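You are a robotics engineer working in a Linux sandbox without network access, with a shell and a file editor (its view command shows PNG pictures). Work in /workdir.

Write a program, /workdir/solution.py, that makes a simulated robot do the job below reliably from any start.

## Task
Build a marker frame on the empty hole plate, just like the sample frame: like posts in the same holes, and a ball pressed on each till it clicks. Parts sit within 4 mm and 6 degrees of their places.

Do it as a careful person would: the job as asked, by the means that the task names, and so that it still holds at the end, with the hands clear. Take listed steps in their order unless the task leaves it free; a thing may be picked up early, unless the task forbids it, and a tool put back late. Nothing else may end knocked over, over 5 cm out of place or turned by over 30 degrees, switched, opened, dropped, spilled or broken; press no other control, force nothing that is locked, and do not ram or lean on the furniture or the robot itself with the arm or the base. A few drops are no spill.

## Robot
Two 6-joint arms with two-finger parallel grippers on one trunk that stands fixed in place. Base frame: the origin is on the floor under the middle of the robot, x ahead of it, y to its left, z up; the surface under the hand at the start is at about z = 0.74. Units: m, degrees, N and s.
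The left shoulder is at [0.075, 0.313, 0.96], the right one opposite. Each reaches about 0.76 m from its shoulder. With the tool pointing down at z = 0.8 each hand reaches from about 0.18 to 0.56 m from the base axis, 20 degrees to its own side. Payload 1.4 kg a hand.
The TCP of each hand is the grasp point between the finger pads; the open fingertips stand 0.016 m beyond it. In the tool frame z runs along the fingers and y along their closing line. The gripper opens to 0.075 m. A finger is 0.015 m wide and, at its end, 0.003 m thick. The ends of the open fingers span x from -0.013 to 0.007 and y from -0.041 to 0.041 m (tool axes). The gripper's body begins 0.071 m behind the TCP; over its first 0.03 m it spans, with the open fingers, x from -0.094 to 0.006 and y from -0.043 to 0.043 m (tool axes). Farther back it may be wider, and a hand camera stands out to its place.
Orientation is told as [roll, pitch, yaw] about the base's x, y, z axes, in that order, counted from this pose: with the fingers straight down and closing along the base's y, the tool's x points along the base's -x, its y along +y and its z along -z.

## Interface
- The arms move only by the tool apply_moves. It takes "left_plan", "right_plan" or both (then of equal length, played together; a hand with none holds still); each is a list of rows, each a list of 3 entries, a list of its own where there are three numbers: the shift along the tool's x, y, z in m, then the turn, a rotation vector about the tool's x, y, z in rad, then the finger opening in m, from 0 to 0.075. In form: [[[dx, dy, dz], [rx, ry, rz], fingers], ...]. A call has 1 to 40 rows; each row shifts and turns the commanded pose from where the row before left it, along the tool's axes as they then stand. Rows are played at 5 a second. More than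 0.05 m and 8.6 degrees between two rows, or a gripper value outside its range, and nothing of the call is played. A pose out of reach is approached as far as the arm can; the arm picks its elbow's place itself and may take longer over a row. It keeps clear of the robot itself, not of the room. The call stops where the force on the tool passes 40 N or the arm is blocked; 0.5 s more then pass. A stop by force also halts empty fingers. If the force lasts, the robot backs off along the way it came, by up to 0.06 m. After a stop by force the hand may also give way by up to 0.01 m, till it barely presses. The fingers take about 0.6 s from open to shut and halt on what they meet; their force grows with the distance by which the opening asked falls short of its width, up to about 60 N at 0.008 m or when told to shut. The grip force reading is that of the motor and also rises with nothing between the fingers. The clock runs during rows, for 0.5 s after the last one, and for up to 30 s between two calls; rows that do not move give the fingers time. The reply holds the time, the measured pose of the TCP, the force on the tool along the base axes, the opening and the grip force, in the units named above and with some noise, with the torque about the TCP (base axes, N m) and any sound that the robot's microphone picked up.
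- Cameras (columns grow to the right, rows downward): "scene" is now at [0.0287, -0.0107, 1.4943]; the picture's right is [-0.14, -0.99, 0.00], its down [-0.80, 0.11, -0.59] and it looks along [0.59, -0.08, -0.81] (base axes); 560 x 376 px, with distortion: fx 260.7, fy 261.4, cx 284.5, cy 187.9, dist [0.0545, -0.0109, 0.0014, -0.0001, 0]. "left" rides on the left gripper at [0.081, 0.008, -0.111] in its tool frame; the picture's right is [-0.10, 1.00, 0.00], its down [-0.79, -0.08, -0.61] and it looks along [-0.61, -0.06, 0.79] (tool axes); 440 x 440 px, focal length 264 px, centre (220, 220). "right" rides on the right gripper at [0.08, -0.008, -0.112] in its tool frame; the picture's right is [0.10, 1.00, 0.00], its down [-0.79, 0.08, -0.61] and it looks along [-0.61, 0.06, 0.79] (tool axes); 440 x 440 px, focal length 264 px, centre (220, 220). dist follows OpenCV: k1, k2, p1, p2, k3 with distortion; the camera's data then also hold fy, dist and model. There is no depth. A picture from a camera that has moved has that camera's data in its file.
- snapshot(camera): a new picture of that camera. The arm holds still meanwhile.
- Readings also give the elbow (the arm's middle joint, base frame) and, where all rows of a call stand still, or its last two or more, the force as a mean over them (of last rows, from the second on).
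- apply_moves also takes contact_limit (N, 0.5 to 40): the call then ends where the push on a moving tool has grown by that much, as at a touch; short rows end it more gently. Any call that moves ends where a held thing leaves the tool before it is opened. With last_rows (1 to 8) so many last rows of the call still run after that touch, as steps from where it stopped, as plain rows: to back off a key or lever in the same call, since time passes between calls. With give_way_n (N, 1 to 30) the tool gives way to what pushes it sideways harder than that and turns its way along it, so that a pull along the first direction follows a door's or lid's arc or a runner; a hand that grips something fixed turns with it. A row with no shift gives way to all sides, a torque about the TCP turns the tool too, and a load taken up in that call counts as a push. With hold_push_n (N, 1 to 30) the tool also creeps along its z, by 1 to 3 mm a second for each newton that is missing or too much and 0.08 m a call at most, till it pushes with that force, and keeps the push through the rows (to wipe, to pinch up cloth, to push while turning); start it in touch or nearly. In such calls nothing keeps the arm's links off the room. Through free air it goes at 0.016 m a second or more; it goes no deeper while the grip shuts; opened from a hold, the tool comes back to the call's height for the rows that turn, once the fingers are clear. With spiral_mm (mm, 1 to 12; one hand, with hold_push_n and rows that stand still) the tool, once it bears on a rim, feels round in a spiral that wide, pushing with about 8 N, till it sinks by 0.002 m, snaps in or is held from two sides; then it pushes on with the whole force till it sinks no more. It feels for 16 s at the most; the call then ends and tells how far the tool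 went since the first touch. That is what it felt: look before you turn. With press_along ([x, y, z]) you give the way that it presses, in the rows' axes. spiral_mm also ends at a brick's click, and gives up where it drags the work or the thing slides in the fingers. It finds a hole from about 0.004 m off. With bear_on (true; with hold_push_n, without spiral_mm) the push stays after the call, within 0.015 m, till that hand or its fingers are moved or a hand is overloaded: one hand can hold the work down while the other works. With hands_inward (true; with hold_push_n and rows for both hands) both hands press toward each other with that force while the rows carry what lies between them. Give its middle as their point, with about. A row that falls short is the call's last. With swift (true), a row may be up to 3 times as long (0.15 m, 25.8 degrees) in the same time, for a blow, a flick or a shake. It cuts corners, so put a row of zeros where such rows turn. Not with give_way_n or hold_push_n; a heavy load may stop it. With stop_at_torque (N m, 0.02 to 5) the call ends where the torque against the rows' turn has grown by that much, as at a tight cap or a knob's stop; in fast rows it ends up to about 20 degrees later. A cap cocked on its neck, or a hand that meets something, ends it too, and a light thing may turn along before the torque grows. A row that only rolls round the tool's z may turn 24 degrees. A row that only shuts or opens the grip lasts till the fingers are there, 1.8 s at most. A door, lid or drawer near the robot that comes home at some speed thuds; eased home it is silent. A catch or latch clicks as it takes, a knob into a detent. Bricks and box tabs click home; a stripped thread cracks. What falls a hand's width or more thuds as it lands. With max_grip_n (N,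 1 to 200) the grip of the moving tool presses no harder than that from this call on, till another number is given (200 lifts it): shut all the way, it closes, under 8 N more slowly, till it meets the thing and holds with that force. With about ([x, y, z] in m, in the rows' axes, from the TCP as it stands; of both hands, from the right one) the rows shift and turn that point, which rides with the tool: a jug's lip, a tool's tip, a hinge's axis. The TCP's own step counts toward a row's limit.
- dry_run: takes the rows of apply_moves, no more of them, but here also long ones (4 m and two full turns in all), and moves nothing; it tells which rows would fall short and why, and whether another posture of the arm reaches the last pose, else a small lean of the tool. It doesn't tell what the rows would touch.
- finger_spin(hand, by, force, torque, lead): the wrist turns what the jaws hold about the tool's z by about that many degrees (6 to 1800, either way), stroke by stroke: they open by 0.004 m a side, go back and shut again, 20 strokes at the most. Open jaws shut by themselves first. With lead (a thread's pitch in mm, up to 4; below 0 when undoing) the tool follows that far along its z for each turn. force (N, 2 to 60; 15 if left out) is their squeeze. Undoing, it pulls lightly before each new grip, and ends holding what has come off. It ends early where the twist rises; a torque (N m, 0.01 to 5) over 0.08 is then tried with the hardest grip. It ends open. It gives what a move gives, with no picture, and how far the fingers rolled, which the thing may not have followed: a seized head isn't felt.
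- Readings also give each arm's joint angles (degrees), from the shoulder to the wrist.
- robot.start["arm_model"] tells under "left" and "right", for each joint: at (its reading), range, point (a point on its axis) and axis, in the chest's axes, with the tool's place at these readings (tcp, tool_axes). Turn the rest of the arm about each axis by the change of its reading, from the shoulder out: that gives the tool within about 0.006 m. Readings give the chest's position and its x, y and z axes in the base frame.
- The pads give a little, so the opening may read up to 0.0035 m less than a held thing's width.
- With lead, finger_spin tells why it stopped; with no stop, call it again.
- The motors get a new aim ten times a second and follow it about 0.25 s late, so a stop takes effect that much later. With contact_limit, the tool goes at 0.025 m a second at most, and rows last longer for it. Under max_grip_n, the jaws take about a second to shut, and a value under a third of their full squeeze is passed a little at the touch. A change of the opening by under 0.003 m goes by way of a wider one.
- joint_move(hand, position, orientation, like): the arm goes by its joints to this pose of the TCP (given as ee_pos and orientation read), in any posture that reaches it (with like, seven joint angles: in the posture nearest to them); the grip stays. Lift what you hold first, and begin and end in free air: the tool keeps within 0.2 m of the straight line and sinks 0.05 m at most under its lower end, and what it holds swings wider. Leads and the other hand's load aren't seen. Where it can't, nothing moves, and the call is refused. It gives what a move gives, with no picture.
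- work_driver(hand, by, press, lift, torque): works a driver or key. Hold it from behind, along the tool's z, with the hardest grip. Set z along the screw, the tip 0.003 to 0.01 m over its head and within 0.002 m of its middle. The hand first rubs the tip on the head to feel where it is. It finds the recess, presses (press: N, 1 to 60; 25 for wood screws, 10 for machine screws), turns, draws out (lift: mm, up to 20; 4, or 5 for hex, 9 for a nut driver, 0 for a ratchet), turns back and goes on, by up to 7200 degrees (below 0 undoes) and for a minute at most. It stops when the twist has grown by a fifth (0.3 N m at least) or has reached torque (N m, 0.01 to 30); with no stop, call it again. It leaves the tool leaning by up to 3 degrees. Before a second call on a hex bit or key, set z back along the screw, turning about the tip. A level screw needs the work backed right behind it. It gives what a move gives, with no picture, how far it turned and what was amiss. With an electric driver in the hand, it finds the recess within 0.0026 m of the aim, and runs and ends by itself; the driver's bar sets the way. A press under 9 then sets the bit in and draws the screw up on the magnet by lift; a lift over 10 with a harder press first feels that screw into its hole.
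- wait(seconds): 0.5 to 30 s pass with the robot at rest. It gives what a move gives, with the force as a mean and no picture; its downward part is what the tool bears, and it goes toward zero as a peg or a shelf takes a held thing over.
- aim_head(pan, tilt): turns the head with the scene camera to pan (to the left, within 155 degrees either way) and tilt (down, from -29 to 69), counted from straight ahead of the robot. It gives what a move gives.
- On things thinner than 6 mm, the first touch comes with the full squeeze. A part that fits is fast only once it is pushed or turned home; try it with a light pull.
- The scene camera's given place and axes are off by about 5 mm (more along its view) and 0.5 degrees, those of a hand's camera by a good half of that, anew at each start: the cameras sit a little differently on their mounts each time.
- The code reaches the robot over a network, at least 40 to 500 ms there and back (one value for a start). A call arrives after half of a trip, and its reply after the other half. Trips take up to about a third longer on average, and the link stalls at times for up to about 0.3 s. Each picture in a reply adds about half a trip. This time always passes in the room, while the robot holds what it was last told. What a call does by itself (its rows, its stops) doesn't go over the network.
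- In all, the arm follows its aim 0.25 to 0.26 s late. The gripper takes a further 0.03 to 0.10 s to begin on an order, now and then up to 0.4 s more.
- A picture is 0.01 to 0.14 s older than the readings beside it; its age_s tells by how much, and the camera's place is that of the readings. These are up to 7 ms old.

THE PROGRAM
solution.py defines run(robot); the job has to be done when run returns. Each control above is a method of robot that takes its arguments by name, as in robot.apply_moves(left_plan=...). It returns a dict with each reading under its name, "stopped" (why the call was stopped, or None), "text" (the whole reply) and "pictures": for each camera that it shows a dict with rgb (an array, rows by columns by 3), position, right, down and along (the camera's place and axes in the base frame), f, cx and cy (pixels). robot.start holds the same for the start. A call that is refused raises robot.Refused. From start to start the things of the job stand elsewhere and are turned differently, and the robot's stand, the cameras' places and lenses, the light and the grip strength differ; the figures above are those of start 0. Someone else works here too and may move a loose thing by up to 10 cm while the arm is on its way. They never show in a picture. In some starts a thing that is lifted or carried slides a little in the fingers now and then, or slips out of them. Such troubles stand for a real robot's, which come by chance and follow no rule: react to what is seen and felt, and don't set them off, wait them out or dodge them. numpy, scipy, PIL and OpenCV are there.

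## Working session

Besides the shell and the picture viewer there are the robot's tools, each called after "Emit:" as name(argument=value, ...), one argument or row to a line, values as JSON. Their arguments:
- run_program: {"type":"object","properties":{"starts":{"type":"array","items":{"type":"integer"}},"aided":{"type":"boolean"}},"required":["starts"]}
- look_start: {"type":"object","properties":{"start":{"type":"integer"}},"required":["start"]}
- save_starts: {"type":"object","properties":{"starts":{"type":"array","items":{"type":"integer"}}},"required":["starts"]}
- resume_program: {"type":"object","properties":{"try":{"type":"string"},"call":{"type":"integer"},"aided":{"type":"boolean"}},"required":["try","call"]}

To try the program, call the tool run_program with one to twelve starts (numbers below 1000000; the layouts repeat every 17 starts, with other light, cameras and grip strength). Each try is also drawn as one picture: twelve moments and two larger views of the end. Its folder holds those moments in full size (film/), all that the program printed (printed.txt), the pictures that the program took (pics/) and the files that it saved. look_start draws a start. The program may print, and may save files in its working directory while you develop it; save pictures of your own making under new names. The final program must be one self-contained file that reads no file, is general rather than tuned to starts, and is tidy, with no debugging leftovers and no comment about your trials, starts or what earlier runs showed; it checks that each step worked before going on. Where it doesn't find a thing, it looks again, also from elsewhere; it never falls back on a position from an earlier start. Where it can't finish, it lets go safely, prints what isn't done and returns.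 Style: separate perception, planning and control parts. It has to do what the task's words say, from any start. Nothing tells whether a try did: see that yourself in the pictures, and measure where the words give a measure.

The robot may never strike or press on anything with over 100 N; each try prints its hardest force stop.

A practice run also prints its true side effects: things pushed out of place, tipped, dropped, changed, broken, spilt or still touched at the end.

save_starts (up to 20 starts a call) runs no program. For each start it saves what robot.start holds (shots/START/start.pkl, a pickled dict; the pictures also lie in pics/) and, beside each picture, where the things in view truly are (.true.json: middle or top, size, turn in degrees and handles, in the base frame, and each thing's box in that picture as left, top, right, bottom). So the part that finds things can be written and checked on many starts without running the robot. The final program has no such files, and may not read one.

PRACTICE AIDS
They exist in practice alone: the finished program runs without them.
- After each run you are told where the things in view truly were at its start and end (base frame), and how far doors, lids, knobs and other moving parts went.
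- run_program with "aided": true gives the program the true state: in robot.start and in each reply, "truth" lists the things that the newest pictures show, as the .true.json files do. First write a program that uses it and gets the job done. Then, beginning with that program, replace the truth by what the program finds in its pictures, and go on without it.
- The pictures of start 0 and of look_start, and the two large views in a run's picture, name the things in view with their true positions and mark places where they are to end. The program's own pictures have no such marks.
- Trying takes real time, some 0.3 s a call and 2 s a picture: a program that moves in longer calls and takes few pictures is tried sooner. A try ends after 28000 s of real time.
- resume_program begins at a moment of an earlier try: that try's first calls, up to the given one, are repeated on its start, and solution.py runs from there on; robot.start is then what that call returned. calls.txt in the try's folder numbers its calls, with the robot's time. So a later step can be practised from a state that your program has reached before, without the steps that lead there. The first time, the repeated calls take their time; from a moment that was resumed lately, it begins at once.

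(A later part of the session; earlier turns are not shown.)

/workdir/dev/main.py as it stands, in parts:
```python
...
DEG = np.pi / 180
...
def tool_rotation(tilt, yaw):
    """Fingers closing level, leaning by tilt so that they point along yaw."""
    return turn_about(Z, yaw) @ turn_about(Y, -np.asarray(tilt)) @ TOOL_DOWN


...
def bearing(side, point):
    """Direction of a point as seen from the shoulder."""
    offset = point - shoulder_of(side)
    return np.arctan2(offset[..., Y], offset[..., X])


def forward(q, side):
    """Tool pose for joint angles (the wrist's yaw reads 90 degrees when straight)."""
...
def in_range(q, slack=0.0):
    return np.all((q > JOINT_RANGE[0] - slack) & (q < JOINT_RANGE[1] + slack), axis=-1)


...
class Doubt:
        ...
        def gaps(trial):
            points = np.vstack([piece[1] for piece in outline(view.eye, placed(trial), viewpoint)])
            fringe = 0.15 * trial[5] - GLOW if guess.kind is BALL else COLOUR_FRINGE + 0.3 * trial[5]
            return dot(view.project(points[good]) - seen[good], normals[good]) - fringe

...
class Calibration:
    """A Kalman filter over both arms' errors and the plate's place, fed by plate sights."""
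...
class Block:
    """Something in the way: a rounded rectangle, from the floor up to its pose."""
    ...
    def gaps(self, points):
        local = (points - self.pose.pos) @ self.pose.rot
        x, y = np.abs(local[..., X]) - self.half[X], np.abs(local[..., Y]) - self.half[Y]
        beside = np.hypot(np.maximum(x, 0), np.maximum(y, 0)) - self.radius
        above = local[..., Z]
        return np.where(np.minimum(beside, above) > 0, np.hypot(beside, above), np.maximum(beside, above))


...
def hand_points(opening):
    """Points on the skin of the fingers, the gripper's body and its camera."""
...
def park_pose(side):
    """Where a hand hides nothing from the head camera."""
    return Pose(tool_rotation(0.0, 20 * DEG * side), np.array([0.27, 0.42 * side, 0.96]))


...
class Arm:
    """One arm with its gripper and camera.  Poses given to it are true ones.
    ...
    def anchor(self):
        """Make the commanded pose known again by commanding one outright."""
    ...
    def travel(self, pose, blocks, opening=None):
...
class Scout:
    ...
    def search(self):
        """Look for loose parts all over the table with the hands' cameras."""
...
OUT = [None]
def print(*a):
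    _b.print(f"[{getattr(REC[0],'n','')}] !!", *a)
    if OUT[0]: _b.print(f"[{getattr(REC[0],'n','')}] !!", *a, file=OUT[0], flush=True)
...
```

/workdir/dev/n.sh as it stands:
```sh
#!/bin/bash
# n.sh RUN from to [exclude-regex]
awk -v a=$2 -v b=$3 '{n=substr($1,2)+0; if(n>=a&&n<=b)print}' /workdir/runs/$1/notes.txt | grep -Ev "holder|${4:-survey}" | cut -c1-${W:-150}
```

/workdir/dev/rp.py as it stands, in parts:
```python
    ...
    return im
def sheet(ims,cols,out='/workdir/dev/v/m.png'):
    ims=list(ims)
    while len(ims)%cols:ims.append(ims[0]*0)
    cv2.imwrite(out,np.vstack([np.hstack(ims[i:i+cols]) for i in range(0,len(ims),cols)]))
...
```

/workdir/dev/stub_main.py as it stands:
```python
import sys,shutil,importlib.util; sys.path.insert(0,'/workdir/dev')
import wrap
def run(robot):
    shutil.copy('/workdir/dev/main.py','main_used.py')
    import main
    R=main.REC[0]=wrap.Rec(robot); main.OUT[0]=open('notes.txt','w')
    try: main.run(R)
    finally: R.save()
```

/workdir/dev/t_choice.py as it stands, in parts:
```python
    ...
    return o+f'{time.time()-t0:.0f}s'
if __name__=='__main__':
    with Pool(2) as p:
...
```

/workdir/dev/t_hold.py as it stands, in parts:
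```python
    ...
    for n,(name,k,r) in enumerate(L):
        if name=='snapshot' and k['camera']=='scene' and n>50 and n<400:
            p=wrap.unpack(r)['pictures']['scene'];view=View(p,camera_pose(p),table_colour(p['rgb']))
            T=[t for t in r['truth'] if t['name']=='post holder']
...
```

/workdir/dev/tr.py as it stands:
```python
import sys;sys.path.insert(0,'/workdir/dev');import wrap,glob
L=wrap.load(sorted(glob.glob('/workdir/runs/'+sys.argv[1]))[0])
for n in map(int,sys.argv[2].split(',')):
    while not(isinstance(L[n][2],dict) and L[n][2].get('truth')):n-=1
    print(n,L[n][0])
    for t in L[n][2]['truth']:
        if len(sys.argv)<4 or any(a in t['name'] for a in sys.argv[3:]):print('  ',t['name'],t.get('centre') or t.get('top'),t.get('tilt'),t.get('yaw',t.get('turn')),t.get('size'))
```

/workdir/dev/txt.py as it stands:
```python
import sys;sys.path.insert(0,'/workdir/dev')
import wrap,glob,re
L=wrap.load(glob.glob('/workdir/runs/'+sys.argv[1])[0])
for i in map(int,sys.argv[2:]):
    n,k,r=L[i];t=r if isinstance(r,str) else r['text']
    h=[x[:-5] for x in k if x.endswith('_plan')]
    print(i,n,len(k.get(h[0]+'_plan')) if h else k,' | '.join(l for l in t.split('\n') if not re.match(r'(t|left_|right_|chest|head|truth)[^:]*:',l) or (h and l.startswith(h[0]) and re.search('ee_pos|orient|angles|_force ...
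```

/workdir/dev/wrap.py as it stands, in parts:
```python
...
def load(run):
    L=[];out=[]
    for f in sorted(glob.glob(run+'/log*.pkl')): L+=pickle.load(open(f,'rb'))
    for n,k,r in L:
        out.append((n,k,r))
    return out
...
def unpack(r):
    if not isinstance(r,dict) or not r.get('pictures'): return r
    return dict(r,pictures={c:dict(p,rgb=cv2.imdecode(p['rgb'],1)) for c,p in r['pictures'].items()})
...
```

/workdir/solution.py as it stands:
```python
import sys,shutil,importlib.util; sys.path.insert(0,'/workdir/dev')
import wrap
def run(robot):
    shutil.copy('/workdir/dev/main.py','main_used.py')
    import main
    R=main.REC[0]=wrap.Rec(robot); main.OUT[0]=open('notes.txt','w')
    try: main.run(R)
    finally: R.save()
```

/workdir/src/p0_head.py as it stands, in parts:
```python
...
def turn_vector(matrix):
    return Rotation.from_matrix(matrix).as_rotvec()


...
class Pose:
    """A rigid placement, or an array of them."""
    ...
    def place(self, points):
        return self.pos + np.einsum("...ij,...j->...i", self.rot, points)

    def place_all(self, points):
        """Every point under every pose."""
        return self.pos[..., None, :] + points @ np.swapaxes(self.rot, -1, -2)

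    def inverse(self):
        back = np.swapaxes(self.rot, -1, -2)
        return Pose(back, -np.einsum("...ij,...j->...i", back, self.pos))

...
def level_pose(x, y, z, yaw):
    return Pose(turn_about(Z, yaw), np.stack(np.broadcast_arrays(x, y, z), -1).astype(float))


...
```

```bash
cd /workdir; W=200 bash dev/n.sh 019_start20 285 345 "survey|refit|plate |held"; python dev/txt.py 019_start20 302 460 | cut -c1-900
```

```text
[286] post 0.97 [0.3  0.02 0.  ] 
[288] post 1.00 [-0.14  0.15  0.  ] 
[288]r steer [ 8.73 -3.3   0.83] 
[289]r steer [ 8.72 -0.71  0.05] 
[290] post 0.97 [-0.08  0.03  0.  ] 
[290]r steer [ 9.99 -0.49  0.21] 
[290]       truth [('hole p', [0.406, -0.125, 0.75], 0), ('short ', [0.472, -0.188, 0.77], 0), ('marker', [0.474, -0.187, 0.82], 1)] thought [0.4771, -0.1861, 0.8241] 
[291]r dipped [-0.8   0.3  -4.62]  F=[-2.  0.  2.] w=22.8 
[292] post 0.74 [-0.43  0.08 -0.  ] 
[292]r gap [-0.98 -0.43  3.54]  F=[-2.  0.  2.] w=22.8 
[293]r pushed 9 [-0.36 -1.   -4.16]  F=[ 1. -1.  8.] w=22.8 
[294]r pushed 14 [-0.5  -0.83 -6.1 ]  F=[ 1.  1. 18.] w=22.8 snap
[295]       truth [('hole p', [0.406, -0.125, 0.75], 0), ('short ', [0.472, -0.188, 0.77], 0), ('marker', [0.472, -0.188, 0.802], 1)] thought [0.4736, -0.1873, 0.8052] 
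[301] MOVE 1 b@[438.  500.5 760. ] ball at A3 10.00 0.56 True None 
[302]l STOPPED stopped in row 12 (left hand): the arm was blocked; the commanded pose is now the measured one t: 679.9 left_ee_pos: [0.4185, 0.4874, 0.8633] left_orientation: [-0.2, -9.8, 3.2] left_fo
[302] !! the left arm was stopped: stopped in row 12 (left hand): the arm was blocked; the commanded pose is now the measured one
[311] MOVE -1 b@[ 659.5 -188.   760. ] ball at C3 36.00 2.95 True None 
[313] settle 754.00 -2.62 6.00 
[313] study 1.00 1.00 b@[ 664.4 -184.9  754. ] 
[315]r at 0.94 b@[ 661.6 -186.   754. ] [ 3.04  1.35 -1.21] 
[315]r steer [ 4.6  -1.81 -0.7 ] 
[316]r CREEP [ 0.01  0.72 -0.85  0.66  0.04 -0.05] 
[316]r steer [ 0.62 -1.35 -0.77] 
[317]r at 0.90 b@[ 661.6 -185.6  754. ] [ 2.96  1.32 -1.14] 
[317]r steer [ 1.48 -1.38 -0.71] 
[319]r gripped [-1.2   0.56  5.14] [-1.  0.  4.]  F=[-1.  0. -1.] w=22.6 
[322] post 0.64 [-1.19 -0.61 -0.02] 
[324] post 0.46 [-0.86 -0.75 -0.01] 
[324]r steer [ 9.97 -3.63  1.1 ] 
[325]r steer [ 9.51 -1.27 -0.43] 
[326]r steer [ 9.46 -0.79 -0.52] 
[327] post 0.54 [-0.97 -0.83 -0.02] 
[327]r steer [10.08 -0.41 -0.11] 
[327]       truth [('hole p', [0.406, -0.125, 0.75], 0), ('long p', [0.447, -0.079, 0.788], 0), ('marker', [0.451, -0.075, 0.859], 73)] thought [0.45, -0.0786, 0.8603] 
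[328]r dipped [ 0.45 -0.42 -8.63]  F=[-1.  0.  3.] w=22.6 
[329] post 0.44 [ 1.57  0.89 -0.02] 
[329]r gap [-2.28 -1.82  2.07]  F=[-1.  0.  3.] w=22.6 
[330]r pushed 9 [-0.5  -1.06 -3.27]  F=[-0. -0. 12.] w=22.6 
[331]r pushed 14 [-0.98 -2.13 -4.6 ]  F=[-1. -1. 17.] w=22.6 
[332]r pushed 18 [-3.24 -3.77 -7.76]  F=[-2. -1. 21.] w=22.6 
[333]r pushed 22 [ -5.54  -4.59 -12.45]  F=[-1. -1. 25.] w=22.6 
[336] post 0.59 [-1.12 -0.68 -0.02] 
[338] post 0.46 [-1.09 -0.67 -0.02] 
[338]r steer [ 8.5  -3.11  0.42] 
[339]r steer [8.01 0.19 0.11] 
[340] post 0.49 [-0.82 -0.47 -0.01] 
[340]r steer [ 8.89 -0.02  0.43] 
[340]       truth [('hole p', [0.406, -0.125, 0.75], 0), ('long p', [0.447, -0.079, 0.788], 0), ('marker', [0.451, -0.075, 0.858], 74)] thought [0.4492, -0.0764, 0.8595] 
[341]r dipped [ 0.71  0.08 -8.6 ]  F=[-0.  0.  2.] w=22.6 
[342] post 0.46 [ 1.25  1.08 -0.02] 
[342]r gap [-1.9  -0.9   1.79]  F=[-0.  0.  2.] w=22.6 
[343]r pushed 9 [-1.08 -2.19 -3.36]  F=[ 0.  1. 12.] w=22.6 
[344]r pushed 14 [-2.2  -3.72 -4.81]  F=[-1. -1. 17.] w=22.6 
[345]r pushed 18 [-4.5  -5.86 -7.46]  F=[-1. -1. 22.] w=22.6 
302 apply_moves 16 left_ee_pos: [0.4185, 0.4874, 0.8633] | left_orientation: [-0.2, -9.8, 3.2] | left_force: [1.1, 0.4, -0.1] | left_opening: 0.0503 | left_grip_force: 0.0 | left_joint angles: [-26.8, 33.4, 0.0, 87.1, 50.6, 85.9, -23.3] | left joints allow a turn about the tool's z of: [90.0, -140.0] | the left forearm leant on something, up to 11 N | stops so far: 1 | stopped in row 12 (left hand): the arm was blocked; the commanded pose is now the measured one
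460 apply_moves 14 left_ee_pos: [0.3651, 0.4831, 0.8655] | left_orientation: [-0.6, -18.2, 2.9] | left_force: [-1.0, -0.1, -0.4] | left_opening: 0.0503 | left_grip_force: 0.0 | left_joint angles: [-32.0, 17.1, 0.0, 111.0, 36.1, 80.7, -27.9] | left joints allow a turn about the tool's z of: [90.0, -150.0] | the left forearm leant on something, up to 25 N | stops so far: 2 | stopped in row 10 (left hand): the arm was blocked; the commanded pose is now the measured one
```

```bash
cd /workdir; ls runs/019_start20 runs/019_start20/film | head -40; ls shots/20
```

```text
runs/019_start20:
calls.txt
film
film.png
log00.pkl
log01.pkl
log02.pkl
log03.pkl
log04.pkl
log05.pkl
log06.pkl
log07.pkl
main_used.py
notes.txt
pics
printed.txt
solution.py

runs/019_start20/film:
00_0s.png
01_90s.png
02_339s.png
03_566s.png
04_944s.png
05_1200s.png
06_1423s.png
07_1552s.png
08_1824s.png
09_1995s.png
10_2216s.png
11_2299s.png
pics
start.pkl
```

```bash
cd /workdir; cat > dev/shot.py <<'E'
"""shot.py RUN n,n,.. [scale] : the pictures taken at or before these calls, side by side"""
import sys;sys.path.insert(0,'/workdir/dev');import wrap,glob,cv2,numpy as np
L=wrap.load(sorted(glob.glob('/workdir/runs/'+sys.argv[1]))[0]);ims=[];sc=float(sys.argv[3]) if len(sys.argv)>3 else 1
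for n in map(int,sys.argv[2].split(',')):
    while not(isinstance(L[n][2],dict) and L[n][0]=='snapshot'):n-=1
    p=wrap.unpack(L[n][2])['pictures'][L[n][1]['camera']]['rgb'][...,::-1]
    if p.shape[0]==440:p=p[::-1,::-1]
    p=cv2.resize(np.ascontiguousarray(p),None,fx=sc,fy=sc,interpolation=cv2.INTER_CUBIC);cv2.putText(p,str(n),(5,20),0,0.6,(0,0,255),2);ims.append(p)
h=max(i.shape[0] for i in ims);ims=[np.pad(i,((0,h-i.shape[0]),(0,0),(0,0))) for i in ims]
cv2.imwrite('/workdir/dev/v/m.png',np.hstack(ims))
E
python dev/shot.py 019_start20 301,313,315 1.2; python dev/tr.py 019_start20 301 ball
```

```text
301 snapshot
   marker ball [0.636, -0.067, 0.756] 0 159.0 [0.024, 0.024, 0.032]
   marker ball [0.496, -0.091, 0.82] 0 132.0 [0.024, 0.024, 0.032]
   marker ball [0.472, -0.188, 0.802] 0 76.0 [0.024, 0.024, 0.032]
   marker ball [0.386, -0.116, 0.82] 1 -157.0 [0.024, 0.024, 0.032]
   marker ball [0.603, -0.013, 0.756] 0 148.0 [0.024, 0.024, 0.032]
   marker ball [0.666, -0.185, 0.751] 73 -1.0 [0.024, 0.024, 0.032]
   ball holder [0.579, -0.33, 0.748] 0 -80.0 [0.128, 0.094, 0.017]
```

View /workdir/dev/v/m.png

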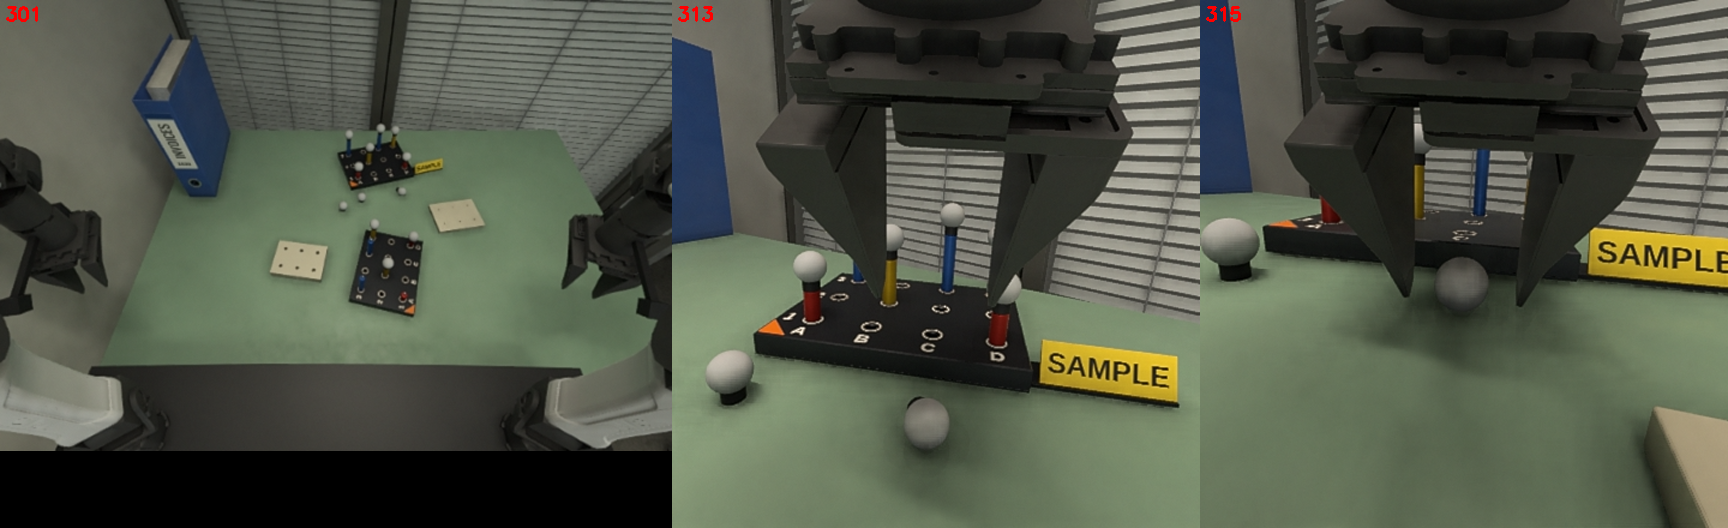

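View /workdir/runs/019_start20/film.png

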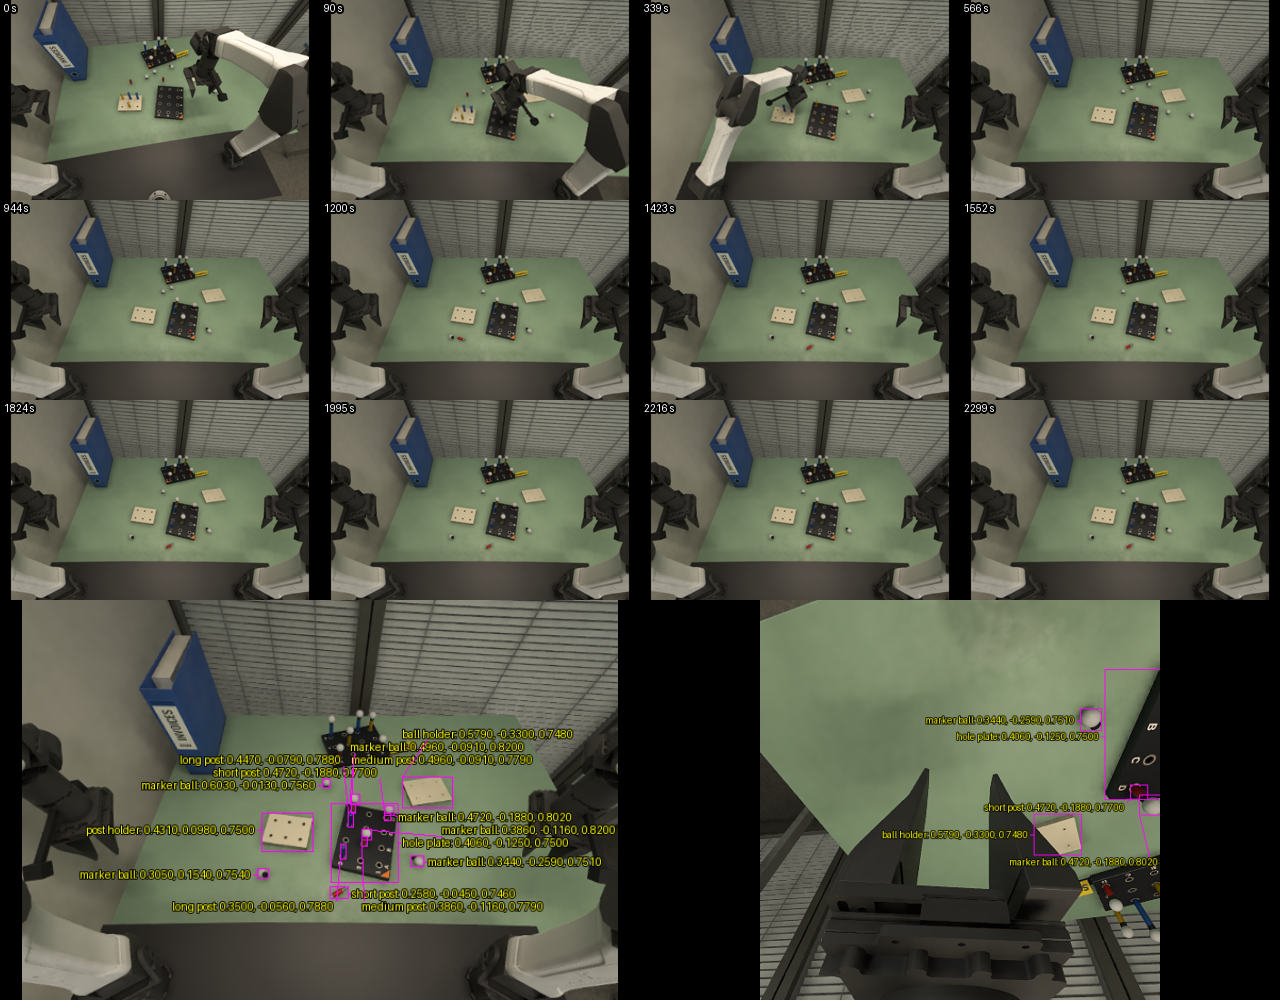

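```bash
cd /workdir; W=190 bash dev/n.sh 019_start20 404 560 "survey|refit|plate |held|steer|inspect"
```

```text
[404] !! the ball at C3 does not go on
[409]r SET DOWN b@[ 340. -260.  760.] 
[412]r down [-2.39 -0.26 -5.28]  F=[-0.  0. -1.] w=22.5 
[413]r down [-0.57  0.03 -7.93]  F=[-2. -0.  5.] w=22.5 
[414]r down [ 0.93 -0.66 -8.24]  F=[-10.  -2.  19.] w=22.5 
[433] MOVE -1 b@[ 340. -260.  760.] ball at A1 10.00 0.43 True None 
[435] settle 751.72 -3.99 0.28 
[435] study 1.00 0.70 b@[ 343.3 -260.   752. ]ax[-0.79 -0.54  0.29] 
[438] MOVE 1 b@[514.  501.5 760. ] ball at A1 20.00 0.94 True None 
[440] !! the ball is not where it was
[448] MOVE 1 b@[348.5 500.  760. ] ball at A1 20.00 0.98 True None 
[449]l OFF [-2.35  2.85 -0.33  0.28 -0.1  -0.06] 
[450] settle 760.00 4.00 0.00 
[450] study 0.51 0.00 b@[371.6 526.7 760. ] 
[450] !! the ball is not where it was
[459] MOVE 1 b@[379.  501.5 760. ] ball at A1 20.00 1.27 True None 
[460]l STOPPED stopped in row 10 (left hand): the arm was blocked; the commanded pose is now the measured one t: 1024.2 left_ee_pos: [0.3651, 0.4831, 0.8655] left_orientation: [-0.6, -18.2, 
[460] !! the left arm was stopped: stopped in row 10 (left hand): the arm was blocked; the commanded pose is now the measured one
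[469] MOVE -1 b@[638. -68. 760.] ball at A1 42.00 3.71 True None 
[471] settle 759.02 3.92 0.98 
[471] study 0.94 0.83 b@[638.4 -63.2 760. ] 
[473]r at 0.74 b@[639.6 -61.5 760. ] [-1.78 -1.7   0.58] 
[474]r gripped [0.68 0.28 4.88] [-1.  0.  4.]  F=[-1. -1.  0.] w=22.6 
[477] post 1.00 [ 0.05 -0.25 -0.  ] 
[479] post 0.97 [-0.05 -0.24 -0.  ] 
[484] post 1.00 [-0.09 -0.34 -0.  ] 
[486] post 1.00 [-0.17 -0.34 -0.01] 
[488] post 1.00 [-0.04 -0.38 -0.  ] 
[490] post 1.00 [-0.09 -0.29 -0.  ] 
[490]       truth [('hole p', [0.406, -0.125, 0.75], 0), ('short ', [0.326, -0.153, 0.77], 0), ('marker', [0.329, -0.152, 0.817], 0)] thought [0.3308, -0.1497, 0.8217] 
[491]r dipped [ 1.83 -0.04 -4.81]  F=[ 0. -2.  3.] w=22.6 
[492] post 0.97 [0.97 0.03 0.  ] 
[492]r gap [0.23 0.18 5.32]  F=[ 0. -2.  3.] w=22.6 
[493]r STOPPED None t: 1093.9 left_ee_pos: [0.2728, 0.4226, 0.9625] left_orientation: [0.3, -1.9, 21.1] left_force: [0.2, 0.0, -0.1] left_ft_torque: [-0.01, 0.03, 0.05] left_opening: 0.0503 
[493]r pushed 9 [-0.64 -1.8  -1.89]  F=[ 0. -0.  6.] w=22.6 
[495]r STOPPED None t: 1096.5 left_ee_pos: [0.2728, 0.4226, 0.9625] left_orientation: [0.3, -1.9, 21.1] left_force: [0.1, 0.7, 0.4] left_ft_torque: [-0.04, 0.04, 0.0] left_opening: 0.0503 le
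[495]r pushed 14 [-0.58 -2.26 -1.99]  F=[-1.  0.  7.] w=22.6 
[497]r STOPPED None t: 1099.2 left_ee_pos: [0.2728, 0.4226, 0.9626] left_orientation: [0.3, -1.9, 21.1] left_force: [0.3, -0.1, 0.0] left_ft_torque: [0.03, -0.01, -0.01] left_opening: 0.0503
[497]r pushed 18 [-0.87 -2.54 -2.09]  F=[-0.  1.  7.] w=22.6 
[499]r STOPPED None t: 1101.8 left_ee_pos: [0.2728, 0.4226, 0.9626] left_orientation: [0.3, -1.9, 21.1] left_force: [0.3, -1.4, -0.3] left_ft_torque: [0.02, -0.02, 0.03] left_opening: 0.0503
[499]r pushed 22 [-1.2  -2.5  -2.17]  F=[-1.  0.  6.] w=22.6 
[503] post 0.19 [0.6  0.18 0.  ] 
[503] !! the short post at A1 does not show
[508]r SET DOWN b@[300. 120. 760.] 
[509]r OFF [ 0.05 -0.12 -0.09  2.12  0.5   0.22] 
[512]r down [ 5.34 10.36  7.82]  F=[0. 1. 1.] w=22.7 
[531] MOVE -1 s@[292.6  95.5 746.5]ax[0.31 0.95 0.  ] short post at A1 110.00 38.90 False None 
[533] study 1.04 0.65 s@[293.9  95.3 755. ] 
[533] study 0.95 0.94 s@[293.8  96.  746.5]ax[0.3  0.95 0.  ] 
[535]r at 0.94 s@[293.7  97.2 746.5]ax[0.29 0.96 0.  ] [-0.13 -0.48  0.48] 
[536]r gripped [23.21 -0.9   6.59] [22.29  0.    6.16]  F=[-1. -1. -1.] w=11.4 
[537]r SET DOWN s@[266.5 -51.3 746.5]ax[-0.5   0.87  0.  ] 
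[540]r down [ 1.03  0.77 -1.54]  F=[ 0. -0.  2.] w=11.4 
[546] MOVE -1 s@[266.5 -51.3 746.5]ax[-0.5   0.87  0.  ] short post at A1 50.00 11.22 True None 
[547]r STOPPED None t: 1257.7 left_ee_pos: [0.2726, 0.4238, 0.9638] left_orientation: [0.5, -2.3, 21.2] left_force: [-0.1, -0.6, 1.2] left_ft_torque: [0.05, 0.02, 0.01] left_opening: 0.0503 
[547] !! the right arm was stopped: out of reach
[556] MOVE 1 s@[266.5 -51.3 746.5]ax[-0.5   0.87  0.  ] short post at A1 -40.00 22.05 True None 
[557]l STOPPED None t: 1287.5 left_ee_pos: [0.2575, -0.0282, 0.8452] left_orientation: [-3.4, -51.0, -54.6] left_force: [-0.2, 1.1, 1.6] left_ft_torque: [0.02, 0.02, -0.03] left_opening: 0.0
[557] !! the left arm was stopped: out of reach
```

```bash
cd /workdir; python - <<'E'
import sys,glob;sys.path.insert(0,'dev');import wrap,re
for run in sorted(glob.glob('runs/019_*')):
    L=wrap.load(run)
    for n,(name,k,r) in enumerate(L):
        if isinstance(r,dict) and 'out of reach' in r.get('text',''):
            h='left' if 'left_plan' in k or k.get('hand')=='left' else 'right'
            print(run[-2:],n,h,r[h+'_ee_pos'],r[h+'_joint angles'],r[h+'_elbow'],[l for l in r['text'].split('\n') if 'reach' in l][0][:230])
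        if isinstance(r,str):print(run[-2:],n,name,r[:200])
E
grep -l dry_run dev/*.py; ls runs/019_*/views* | awk -F/ '{print $2}' | uniq -c
```

```text
18 671 right [0.2532, -0.0005, 0.8433] [58.8, 3.8, 0.0, 147.6, -19.3, 92.9, -1.9] [0.0786, -0.2678, 1.2234] right hand out of reach, approached as far as the arm can: row 33 (row 33: the arm would meet the robot's body; short by 0.012 m and 0.0 degrees)
20 493 right [0.3261, -0.1553, 0.8092] [26.8, 2.9, 0.0, 153.0, -14.3, 87.1, 0.6] [0.0911, -0.2846, 1.2236] right hand out of reach, approached as far as the arm can: row 2 (row 2: the arm would meet the robot's body; short by 0.018 m and 3.0 degrees)
20 495 right [0.3262, -0.1557, 0.8091] [26.8, 2.9, 0.0, 153.0, -14.2, 87.1, 0.5] [0.0908, -0.2851, 1.2238] right hand out of reach, approached as far as the arm can: row 2 (row 2: the arm would meet the robot's body; short by 0.01 m and 2.0 degrees)
20 497 right [0.3259, -0.156, 0.809] [26.8, 2.9, 0.0, 153.0, -14.1, 87.1, 0.5] [0.0909, -0.2841, 1.2254] right hand out of reach, approached as far as the arm can: row 2 (row 2: the arm would meet the robot's body; short by 0.024 m and 5.0 degrees)
20 499 right [0.3256, -0.1559, 0.8089] [26.8, 2.8, 0.0, 153.0, -14.1, 87.1, 0.5] [0.0909, -0.2821, 1.2262] right hand out of reach, approached as far as the arm can: row 2 (row 2: the arm would meet the robot's body; short by 0.037 m and 7.0 degrees)
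20 547 right [0.2544, -0.0383, 0.8362] [70.8, 52.2, 0.0, 80.5, 78.1, 116.2, -37.2] [0.1373, -0.0825, 1.1249] right hand out of reach, approached as far as the arm can: row 25 (row 25: the arm would meet the robot's body; short by 0.004 m and 1.0 degrees)
20 557 left [0.2575, -0.0282, 0.8452] [58.6, 8.4, 0.0, 144.5, -24.0, 89.8, 2.5] [0.0917, 0.2516, 1.2209] left hand out of reach, approached as far as the arm can: row 24 (row 24: the arm would meet the robot's body; short by 0.004 m and 1.0 degrees)
20 567 right [0.2545, -0.0362, 0.8371] [70.9, 52.4, 0.0, 79.7, 78.5, 116.2, -37.3] [0.1379, -0.0841, 1.12] right hand out of reach, approached as far as the arm can: row 25 (row 25: the arm would meet the robot's body; short by 0.005 m and 1.0 degrees)
20 601 left [0.2568, -0.0281, 0.8427] [58.7, 8.9, 0.0, 144.5, -24.2, 89.8, 2.5] [0.0934, 0.245, 1.2191] left hand out of reach, approached as far as the arm can: row 24 (row 24: the arm would meet the robot's body; short by 0.004 m and 1.0 degrees)
20 611 right [0.2649, -0.0471, 0.8496] [68.0, 50.0, 0.0, 80.4, 79.4, 115.5, -36.6] [0.1442, -0.0939, 1.1306] right hand out of reach, approached as far as the arm can: row 24 (row 24: the arm would meet the robot's body; short by 0.01 m and 3.0 degrees)
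20 621 left [0.2559, -0.0281, 0.8435] [58.8, 8.7, 0.0, 144.9, -24.7, 89.8, 2.6] [0.0884, 0.2508, 1.2235] left hand out of reach, approached as far as the arm can: row 25 (row 25: the arm would meet the robot's body; short by 0.009 m and 1.0 degrees)
20 631 right [0.2541, -0.0377, 0.8365] [70.7, 52.2, 0.0, 80.2, 78.3, 115.8, -37.4] [0.134, -0.081, 1.1212] right hand out of reach, approached as far as the arm can: row 25 (row 25: the arm would meet the robot's body; short by 0.004 m and 1.0 degrees)
22 386 left [0.3073, 0.2038, 0.829] [21.0, -10.5, 0.0, 157.3, -3.7, 89.6, 0.2] [0.0341, 0.3084, 1.2161] left hand out of reach, approached as far as the arm can: row 6 (row 6: the arm would meet the robot's body; short by 0.011 m and 0.0 degrees)
22 513 left [0.251, 0.1258, 0.804] [41.7, 2.1, 0.0, 147.7, 7.0, 89.3, 1.4] [0.0829, 0.2828, 1.2253] left hand out of reach, approached as far as the arm can: row 4 (row 4: the arm would meet the robot's body; short by 0.009 m and 0.0 degrees)
23 587 right [0.2541, -0.0795, 0.7772] [49.4, 18.2, 0.0, 134.7, 10.5, 91.4, -0.1] [0.1275, -0.2213, 1.2119] right hand out of reach, approached as far as the arm can: row 7 (row 7: the arm would meet the robot's body; short by 0.01 m and 0.0 degrees)
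27 272 right [0.2707, -0.1207, 0.7927] [39.1, 8.1, 0.0, 144.8, 3.9, 87.8, 0.0] [0.104, -0.2629, 1.2199] right hand out of reach, approached as far as the arm can: row 6 (row 6: the arm would meet the robot's body; short by 0.005 m and 0.0 degrees)
27 536 left [0.277, 0.0364, 0.7806] [70.7, 67.2, 0.0, 72.7, 78.1, 124.6, -40.0] [0.1482, 0.0506, 1.0612] left hand out of reach, approached as far as the arm can: row 2 (row 2: the arm would meet the robot's body; short by 0.023 m and 4.0 degrees)
27 538 left [0.2774, 0.0363, 0.7809] [70.7, 67.2, 0.0, 72.7, 78.1, 124.6, -40.0] [0.1464, 0.052, 1.0637] left hand out of reach, approached as far as the arm can: row 2 (row 2: the arm would meet the robot's body; short by 0.033 m and 5.0 degrees)
27 541 left [0.2775, 0.0364, 0.7809] [70.7, 67.2, 0.0, 72.7, 78.1, 124.6, -40.0] [0.1449, 0.0504, 1.064] left hand out of reach, approached as far as the arm can: row 2 (row 2: the arm would meet the robot's body; short by 0.03 m and 5.0 degrees)
27 543 left [0.2775, 0.0366, 0.7808] [70.6, 67.3, 0.0, 72.6, 78.2, 124.7, -40.0] [0.1451, 0.0492, 1.0606] left hand out of reach, approached as far as the arm can: row 2 (row 2: the arm would meet the robot's body; short by 0.026 m and 4.0 degrees)
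27 545 left [0.2776, 0.0364, 0.7808] [70.6, 67.3, 0.0, 72.5, 78.3, 124.7, -40.0] [0.1476, 0.0515, 1.0619] left hand out of reach, approached as far as the arm can: row 2 (row 2: the arm would meet the robot's body; short by 0.031 m and 5.0 degrees)
27 547 left [0.2777, 0.0362, 0.7809] [70.7, 67.3, 0.0, 72.5, 78.3, 124.8, -40.0] [0.1476, 0.0515, 1.0619] left hand out of reach, approached as far as the arm can: row 2 (row 2: the arm would meet the robot's body; short by 0.006 m and 1.0 degrees)
27 550 left [0.2784, 0.0367, 0.7808] [70.6, 67.5, 0.0, 72.5, 78.4, 125.1, -40.0] [0.1459, 0.0519, 1.0608] left hand out of reach, approached as far as the arm can: row 3 (row 3: the arm would meet the robot's body; short by 0.019 m and 3.0 degrees)
27 552 left [0.2783, 0.0363, 0.7814] [70.7, 67.4, 0.0, 72.4, 78.4, 125.1, -40.0] [0.1482, 0.0505, 1.0609] left hand out of reach, approached as far as the arm can: row 2 (row 2: the arm would meet the robot's body; short by 0.008 m and 1.0 degrees)
27 554 left [0.2781, 0.0358, 0.7817] [70.7, 67.4, 0.0, 72.4, 78.4, 125.1, -40.0] [0.146, 0.05, 1.063] left hand out of reach, approached as far as the arm can: row 2 (row 2: the arm would meet the robot's body; short by 0.016 m and 3.0 degrees)
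27 556 left [0.278, 0.0356, 0.7818] [70.8, 67.4, 0.0, 72.4, 78.4, 125.1, -40.0] [0.146, 0.05, 1.063] left hand out of reach, approached as far as the arm can: row 2 (row 2: the arm would meet the robot's body; short by 0.019 m and 3.0 degrees)
      2 019_start17
      3 019_start18
      3 019_start22
```

```bash
cd /workdir; python - <<'E'
import sys,glob;sys.path.insert(0,'dev');from rp import *
seen=set()
for run in sorted(glob.glob('runs/019_*')):
    L=wrap.load(run)
    for n,(name,k,r) in enumerate(L):
        if isinstance(r,dict) and 'out of reach' in r.get('text',''):
            h='left' if 'left_plan' in k else 'right'
            q=np.delete(r[h+'_joint angles'],2)*DEG;P=forward(q,SIDES[h])
            key=tuple(np.round(P.pos,2))
            if key in seen: continue
            seen.add(key)
            pts=P.place(hand_points(0.04));i=pts[:,0].argmin()
            print(run[-2:],n,h,np.round(P.pos*1000),'cam',np.round(P.place(CAMERA_IN_TOOL)*1000),'min x',np.round(pts[i]*1000),'tool',np.round(hand_points(0.04)[i]*1000),'wrist',np.round(P.place(-WRIST_TO_TCP)*1000),'elbow',r[h+'_elbow'])
E
```

```text
18 671 right [253.  -1. 843.] cam [ 179. -116.  857.] min x [ 142. -125.  854.] tool [ 100.   27. -130.] wrist [196. -75. 987.] elbow [0.0786, -0.2678, 1.2234]
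20 493 right [ 326. -156.  809.] cam [ 210. -220.  845.] min x [ 174. -209.  850.] tool [ 100.   27. -130.] wrist [ 269. -194.  966.] elbow [0.0911, -0.2846, 1.2236]
20 547 right [254. -38. 836.] cam [251. -30. 973.] min x [144.  93. 888.] tool [ -94.   44. -145.] wrist [195.  88. 935.] elbow [0.1373, -0.0825, 1.1249]
20 557 left [257. -28. 845.] cam [183.  88. 852.] min x [146.  95. 850.] tool [ 100.  -27. -130.] wrist [207.  60. 983.] elbow [0.0917, 0.2516, 1.2209]
20 611 right [265. -47. 849.] cam [262. -42. 986.] min x [163.  89. 904.] tool [ -94.   44. -145.] wrist [214.  81. 952.] elbow [0.1442, -0.0939, 1.1306]
22 386 left [307. 204. 828.] cam [185. 251. 869.] min x [150. 236. 873.] tool [ 100.  -27. -130.] wrist [247. 228. 987.] elbow [0.0341, 0.3084, 1.2161]
22 513 left [251. 125. 804.] cam [163. 204. 874.] min x [126. 200. 884.] tool [ 100.  -27. -130.] wrist [235. 144. 973.] elbow [0.0829, 0.2828, 1.2253]
23 587 right [254. -80. 777.] cam [ 181. -161.  860.] min x [ 145. -161.  872.] tool [ 100.   27. -130.] wrist [248. -81. 948.] elbow [0.1275, -0.2213, 1.2119]
27 272 right [ 270. -121.  792.] cam [ 181. -199.  862.] min x [ 145. -194.  873.] tool [ 100.   27. -130.] wrist [ 255. -141.  962.] elbow [0.104, -0.2629, 1.2199]
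27 536 left [277.  36. 780.] cam [266.   5. 914.] min x [151. -88. 805.] tool [ -94.  -44. -145.] wrist [199. -98. 854.] elbow [0.1482, 0.0506, 1.0612]
```

```bash
cd /workdir; cat > dev/exp3.py <<'E'
import sys,pickle; sys.path.insert(0,'/workdir/dev')
def run(robot):
    import main as M, numpy as np
    from main import Pose,forward,tool_rotation,DEG,turn_vector,inverse,in_range,bearing
    M.OUT[0]=open('notes.txt','w')
    cal=M.Calibration(); arm=M.Arm(robot,'left',cal)
    arm.travel(M.park_pose(1),[M.TABLE]); arm.anchor()
    rng=np.random.default_rng(0); out=[]
    while len(out)<500:
        y=rng.uniform(-0.12,0.42); z=rng.choice([rng.uniform(0.76,0.86),rng.uniform(0.76,1.0)]); tilt=rng.uniform(-45,55)*DEG
        yaw=bearing(1,np.array([0.3,y,z]))+rng.choice([rng.uniform(-25,25),rng.uniform(-110,110)])*DEG
        xs=np.arange(0.42,0.12,-0.01)
        poses=[Pose(tool_rotation(tilt,yaw),np.array([x,y,z])) for x in xs]
        ok=[bool(in_range(inverse(p,1))) for p in poses]
        if sum(ok)<8: continue
        poses=[p for p,o in zip(poses,ok) if o]
        rows=[];last=arm.aim
        for p in poses:
            rows.append([((p.pos-last.pos)@last.rot).round(4).tolist(),turn_vector(last.rot.T@p.rot).round(4).tolist(),0.045]);last=p
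        try: t=robot.dry_run(left_plan=rows)['text']
        except robot.Refused as e: t='refused '+str(e)
        out.append(([(p.rot,p.pos) for p in poses],t))
        if len(out)<4: print(t)
    pickle.dump(out,open('dry.pkl','wb'))
E
cp dev/exp3.py solution.py
```

```text
(no output)
```

Emit:
run_program(
  starts=[0],
  aided=true,
)

```text
start 0: the program ran to its end; ended at 29 s after 503 calls; force stops 0; side effects: none; picture: runs/020_start0/film.png
truly, at the start (base frame, m): hole plate middle [0.501, 0.048, 0.75], turned -36.0 degrees; short post middle [0.348, 0.238, 0.765], turned -143.0 degrees; short post middle [0.47, 0.349, 0.765], turned -22.0 degrees; medium post middle [0.473, 0.251, 0.779], turned -87.0 degrees; medium post middle [0.521, 0.295, 0.779], turned -87.0 degrees; long post middle [0.525, 0.211, 0.788], turned -87.0 degrees; long post middle [0.523, 0.253, 0.788], turned -87.0 degrees; marker ball middle [0.408, -0.104, 0.756], turned 20.0 degrees; marker ball middle [0.518, -0.107, 0.756], turned -175.0 degrees; marker ball middle [0.636, -0.2, 0.756], turned 129.0 degrees; marker ball middle [0.409, -0.27, 0.756], turned -151.0 degrees; marker ball middle [0.532, -0.297, 0.756], turned -126.0 degrees; marker ball middle [0.431, -0.174, 0.756], turned -30.0 degrees; post holder middle [0.498, 0.252, 0.75], turned -87.0 degrees; ball holder middle [0.525, -0.19, 0.748], turned -90.0 degrees
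truly, at the end (base frame, m): hole plate middle [0.501, 0.048, 0.75], turned -36.0 degrees; short post middle [0.348, 0.238, 0.765], turned -143.0 degrees; short post middle [0.47, 0.349, 0.765], turned -22.0 degrees; medium post middle [0.473, 0.251, 0.779], turned -87.0 degrees; medium post middle [0.521, 0.295, 0.779], turned -87.0 degrees; long post middle [0.525, 0.211, 0.788], turned -87.0 degrees; long post middle [0.523, 0.253, 0.788], turned -87.0 degrees; marker ball middle [0.408, -0.104, 0.756], turned 20.0 degrees; marker ball middle [0.518, -0.107, 0.756], turned -175.0 degrees; marker ball middle [0.636, -0.2, 0.756], turned 129.0 degrees; marker ball middle [0.409, -0.27, 0.756], turned -151.0 degrees; marker ball middle [0.532, -0.297, 0.756], turned -126.0 degrees; marker ball middle [0.431, -0.174, 0.756], turned -30.0 degrees; post holder middle [0.498, 0.252, 0.75], turned -87.0 degrees; ball holder middle [0.525, -0.19, 0.748], turned -90.0 degrees
left hand would fall short: row 12, 13, 14, 15 (row 12: the arm would meet the robot's body; short by 0.009 m and 0.0 degrees; no clear posture reaches the last pose from here; it does with the tool turned by [-18.0, 20.0, -13.0] degrees about the base axes)
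left hand would fall short: row 18, 19, 20, 21, 22, 23, 24, 25, 26, 27, 28, 29, 30 (row 18: the arm would meet the robot's body; short by 0.011 m and 0.0 degrees; no clear posture reaches the last pose from here)
left hand would fall short: row 18, 19, 20, 21, 22, 23, 24, 25, 26, 27 (row 18: the arm would meet the robot's body; short by 0.009 m and 0.0 degrees; no clear posture reaches the last pose from here)
```

```bash
cd /workdir; cp dev/stub_main.py solution.py; cat > dev/t_dry.py <<'E'
import sys;sys.path.insert(0,'/workdir/dev')
from rp import *
import re,collections
D=pickle.load(open('/workdir/runs/020_start0/dry.pkl','rb'))
print(collections.Counter(re.sub(r'[\d.,\-\[\] ]+',' ',t)[:90] for _,t in D).most_common(8))
ok=[];bad=[]
for P,t in D:
    P=[Pose(*p) for p in P]
    m=re.search(r'\(row (\d+): ([^;]*);',t)
    if not m:
        if 'short' not in t and 'refused' not in t: ok+=P
        continue
    k=int(m[1])-1
    ok+=P[:k]
    if 'body' in m[2] and k>0: bad.append((P[k-1],P[k]))
print(len(ok),len(bad))
OK=Pose(np.array([p.rot for p in ok]),np.array([p.pos for p in ok]))
BAD=Pose(np.array([p[1].rot for p in bad]),np.array([p[1].pos for p in bad]))
H=hand_points(0.045)
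if __name__=='__main__':
    pts=OK.place_all(H).reshape(-1,3)
    zs=np.arange(0.74,1.16,0.03)
    print('     ',np.round(zs*1000).astype(int))
    for y in np.arange(-0.2,0.55,0.04):
        print('%5.2f'%y,np.array([int(1000*pts[(abs(pts[:,1]-y)<0.02)&(abs(pts[:,2]-z)<0.015),0].min(initial=0.999)) for z in zs]))
    B=BAD.place_all(H);i=B[...,0].argmin(1);m=B[np.arange(len(B)),i]
    print(np.percentile(m[:,0],[0,10,25,50,75,90,95,99,100])*1000)
    for j in np.argsort(-m[:,0])[:25]: print(np.round(m[j]*1000),np.round(H[i[j]]*1000),np.round(inverse(BAD[j],1)/DEG),np.round(BAD.pos[j]*1000))
E
python dev/t_dry.py
```

```text
[("left hand would fall short: row (row : the arm would meet the robot's body; short by m and", 334), ('every row is in reach', 163), ('left hand would fall short: row (row : joint at its end ( is at the shoulder); short by m ', 3)]
9478 333
      [ 740  770  800  830  860  890  920  950  980 1010 1040 1070 1100 1130]
-0.20 [999 999 999 199 195 196 173 174 174 103 102 999 999 999]
-0.16 [999 999 179 185 175 165 158  94  49  42 119  99  96 999]
-0.12 [220 156 168 174 162  67  85  57  31  15  41  93  94 999]
-0.08 [186 148 160 172 154  47  45  39  23  21  15  59  89  85]
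-0.04 [175 156 157 143  33  17  23  -1   9   3  -2  48  69  73]
 0.00 [164 148 151 141  38  17   9  27  22  24  18  38  67  69]
 0.04 [173 160 158 145  88  40   6  -6  -1  -2  11  21  14  77]
 0.08 [159 161 168 158  84  67  31 -22 -11  -4  13   4  -1  51]
 0.12 [178 150 150 148  77  83  22  -2   2  -6 -16 -17  15  56]
 0.16 [180 157 157 140 102  73  16  25  10   3  -6 -11  26  73]
 0.20 [156 154 162 143  90  83  62  46  10   5  34  20  41  80]
 0.24 [157 152 157 145  98  86  67  61  66  45  46  68  88 108]
 0.28 [162 155 154 142  94  90  90 110 111  90  74  89  92  94]
 0.32 [150 153 164 161  96  87  88  65  73  73  74 100  55 128]
 0.36 [181 157 166 149  96  88  83  59  60  39  51  98  39 140]
 0.40 [162 157 156 133  95  73  84  53  52  54  40  97  31 125]
 0.44 [265 158 166  96  89  78  92  98  98 101 102 104 108 109]
 0.48 [999 178 171 106  98 130 118 117 114 148 118 197 198 199]
 0.52 [999 168 160 273 138 133 135 147 154 180 182 999 999 999]
[  7.27  80.37 102.57 131.28 152.23 163.57 171.71 174.62 176.96]
[177. 206. 856.] [  7. -46. -60.] [ 43.  18. 137.  39. 100. -35.] [220. 225. 796.]
[176. 313. 850.] [  7. -46. -60.] [ 23.  11. 152.  28. 111. -60.] [220. 334. 792.]
[175. 311. 874.] [  7.  46. -60.] [-35.  20. 144.  43.  60.  46.] [220. 277. 823.]
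[175. -93. 838.] [  7. -46. -60.] [ 70.  61.  61.  66.  92. -13.] [220. -86. 778.]
[175.  41. 869.] [  7. -46. -60.] [ 63.  33. 105.  51.  94. -23.] [220.  48. 809.]
[174. 249. 861.] [  7.  46. -60.] [ -5.  -5. 158.  28.  82.  85.] [220. 248. 800.]
[174. 413. 854.] [  7.  46. -60.] [-48.  13. 140.  32.  86.  42.] [220. 412. 794.]
[174. 232. 829.] [  7. -46. -60.] [ 25.  -1. 159.  12.  70. -63.] [220. 203. 776.]
[174. -72. 851.] [  7. -46. -60.] [ 68.  51.  76.  56.  91. -14.] [220. -70. 791.]
[174. 318. 853.] [  7. -46. -60.] [ 10.  -6. 157.  28.  87. -79.] [220. 309. 793.]
[174. 290. 836.] [  7. -46. -60.] [  6.  -5. 159.  23.  68. -82.] [220. 263. 783.]
[173.   0. 858.] [  7. -46. -60.] [ 59.  16. 134.  -8.  71. -23.] [220. -43. 817.]
[173. 174. 860.] [  7. -46. -60.] [ 44.   3. 145.  25.  84. -41.] [220. 161. 802.]
[173. -24. 859.] [-66. -46. -60.] [ 66.  43.  90.  72. 101. -22.] [220.  62. 836.]
[172. 131. 856.] [-66. -46. -60.] [ 32.   4. 157.   5.  66. -58.] [220. 158. 772.]
[172. -85. 915.] [   6.  -44. -145.] [ 69.  48.  83.  38.  88. -13.] [ 220. -112.  774.]
[172. 144. 882.] [-66. -46. -60.] [ 34.  -5. 151.  25.  76. -58.] [220. 189. 806.]
[ 172. -128.  885.] [-94. -44. -71.] [ 64.  33. 115.   4.  73. -28.] [220. -92. 775.]
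[171.  23. 837.] [  7. -45. -48.] [63. 51. 86. 69. 95. -9.] [210.  51. 791.]
[170. 171. 861.] [-66. -46. -60.] [ 34.  -1. 151.  28.  88. -60.] [220. 232. 798.]
[170. 311. 807.] [ 7. 26. 16.] [-26.  37. 125.  60.  74.  17.] [200. 306. 813.]
[170. 176. 874.] [  7.  45. -48.] [  9.  16. 148.  30.  47.  71.] [200. 132. 835.]
[170. 260. 859.] [  7. -26.  16.] [ 35.  29. 120.  73. 103. -14.] [200. 261. 866.]
[170. 325. 816.] [  7. -26.  16.] [ 22.  31. 131.  57. 112. -25.] [200. 327. 823.]
[170.  80. 940.] [ 100.   27. -105.] [ 26.  24. 144.  15.  52.  85.] [200.  79. 796.]
```

```bash
cd /workdir; cat > dev/t_dry2.py <<'E'
from t_dry import *
res=[]
for xf in (0.10,0.12,0.13,0.14,0.15,0.16,0.17):
  for zt in (0.80,0.82,0.83,0.84,0.85,0.86,0.87):
    b=Block(level_pose(xf-0.5,0,zt,0),np.array([0.5,1.0]))
    gb=b.gaps(BAD.place_all(H)).min(1);go=b.gaps(OK.place_all(H)).min(1)
    sel=BAD.pos[:,0]>0.235;so=OK.pos[:,0]>0.235
    th=gb[sel].max()
    res.append((np.mean(go[so]<th),xf,zt,th,np.percentile(gb[sel],[5,50,90,98])*1000,sel.sum()))
for r in sorted(res,key=lambda r:r[0])[:6]:print(r)
_,xf,zt,th,*_=min(res,key=lambda r:r[0])
b=Block(level_pose(xf-0.5,0,zt,0),np.array([0.5,1.0]))
gb=b.gaps(BAD.place_all(H)).min(1)
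for j in np.argsort(-gb)[:14]: print(int(gb[j]*1000),np.round(inverse(BAD[j],1)/DEG),np.round(BAD.pos[j]*1000))
E
cd dev; python t_dry2.py; cd ..;ls runs/019_*/views* | awk -F/ '{print $2}' | uniq -c
```

```text
[("left hand would fall short: row (row : the arm would meet the robot's body; short by m and", 334), ('every row is in reach', 163), ('left hand would fall short: row (row : joint at its end ( is at the shoulder); short by m ', 3)]
9478 333
(np.float64(0.11880674448767833), 0.1, 0.87, np.float64(0.0839736667150675), array([30.48, 46.8 , 55.98, 67.25]), np.int64(60))
(np.float64(0.1437094682230869), 0.1, 0.86, np.float64(0.09376456384513361), array([31.69, 46.88, 58.55, 67.5 ]), np.int64(60))
(np.float64(0.1722438391699092), 0.1, 0.85, np.float64(0.10359541575071285), array([31.76, 48.42, 62.27, 68.87]), np.int64(60))
(np.float64(0.18249027237354085), 0.12, 0.87, np.float64(0.08201083657474517), array([11.17, 26.8 , 40.46, 47.36]), np.int64(60))
(np.float64(0.2005188067444877), 0.1, 0.84, np.float64(0.11345583676505122), array([33.08, 50.29, 65.81, 77.58]), np.int64(60))
(np.float64(0.21530479896238652), 0.12, 0.86, np.float64(0.09201083657474518), array([11.69, 27.37, 40.54, 55.75]), np.int64(60))
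105 [ -2. -18. 141.  51.  92.  15.] [220. 298. 883.]
83 [ 11. -24. 144.  40.  88.  -5.] [250. 260. 887.]
80 [-11.   1. 143.  45.  88.  13.] [200. 312. 831.]
76 [ 43.  18. 137.  39. 100. -35.] [220. 225. 796.]
76 [  6.   0. 142.  49.  87.  15.] [190. 266. 840.]
75 [ 23.  11. 152.  28. 111. -60.] [220. 334. 792.]
75 [-35.  20. 144.  43.  60.  46.] [220. 277. 823.]
74 [ 70.  61.  61.  66.  92. -13.] [220. -86. 778.]
74 [ 63.  33. 105.  51.  94. -23.] [220.  48. 809.]
74 [ -5.  -5. 158.  28.  82.  85.] [220. 248. 800.]
74 [-48.  13. 140.  32.  86.  42.] [220. 412. 794.]
74 [ 25.  -1. 159.  12.  70. -63.] [220. 203. 776.]
74 [ 68.  51.  76.  56.  91. -14.] [220. -70. 791.]
73 [ 10.  -6. 157.  28.  87. -79.] [220. 309. 793.]
      2 019_start17
      3 019_start18
      3 019_start20
      3 019_start22
      3 019_start23
      2 019_start24
      2 019_start25
```

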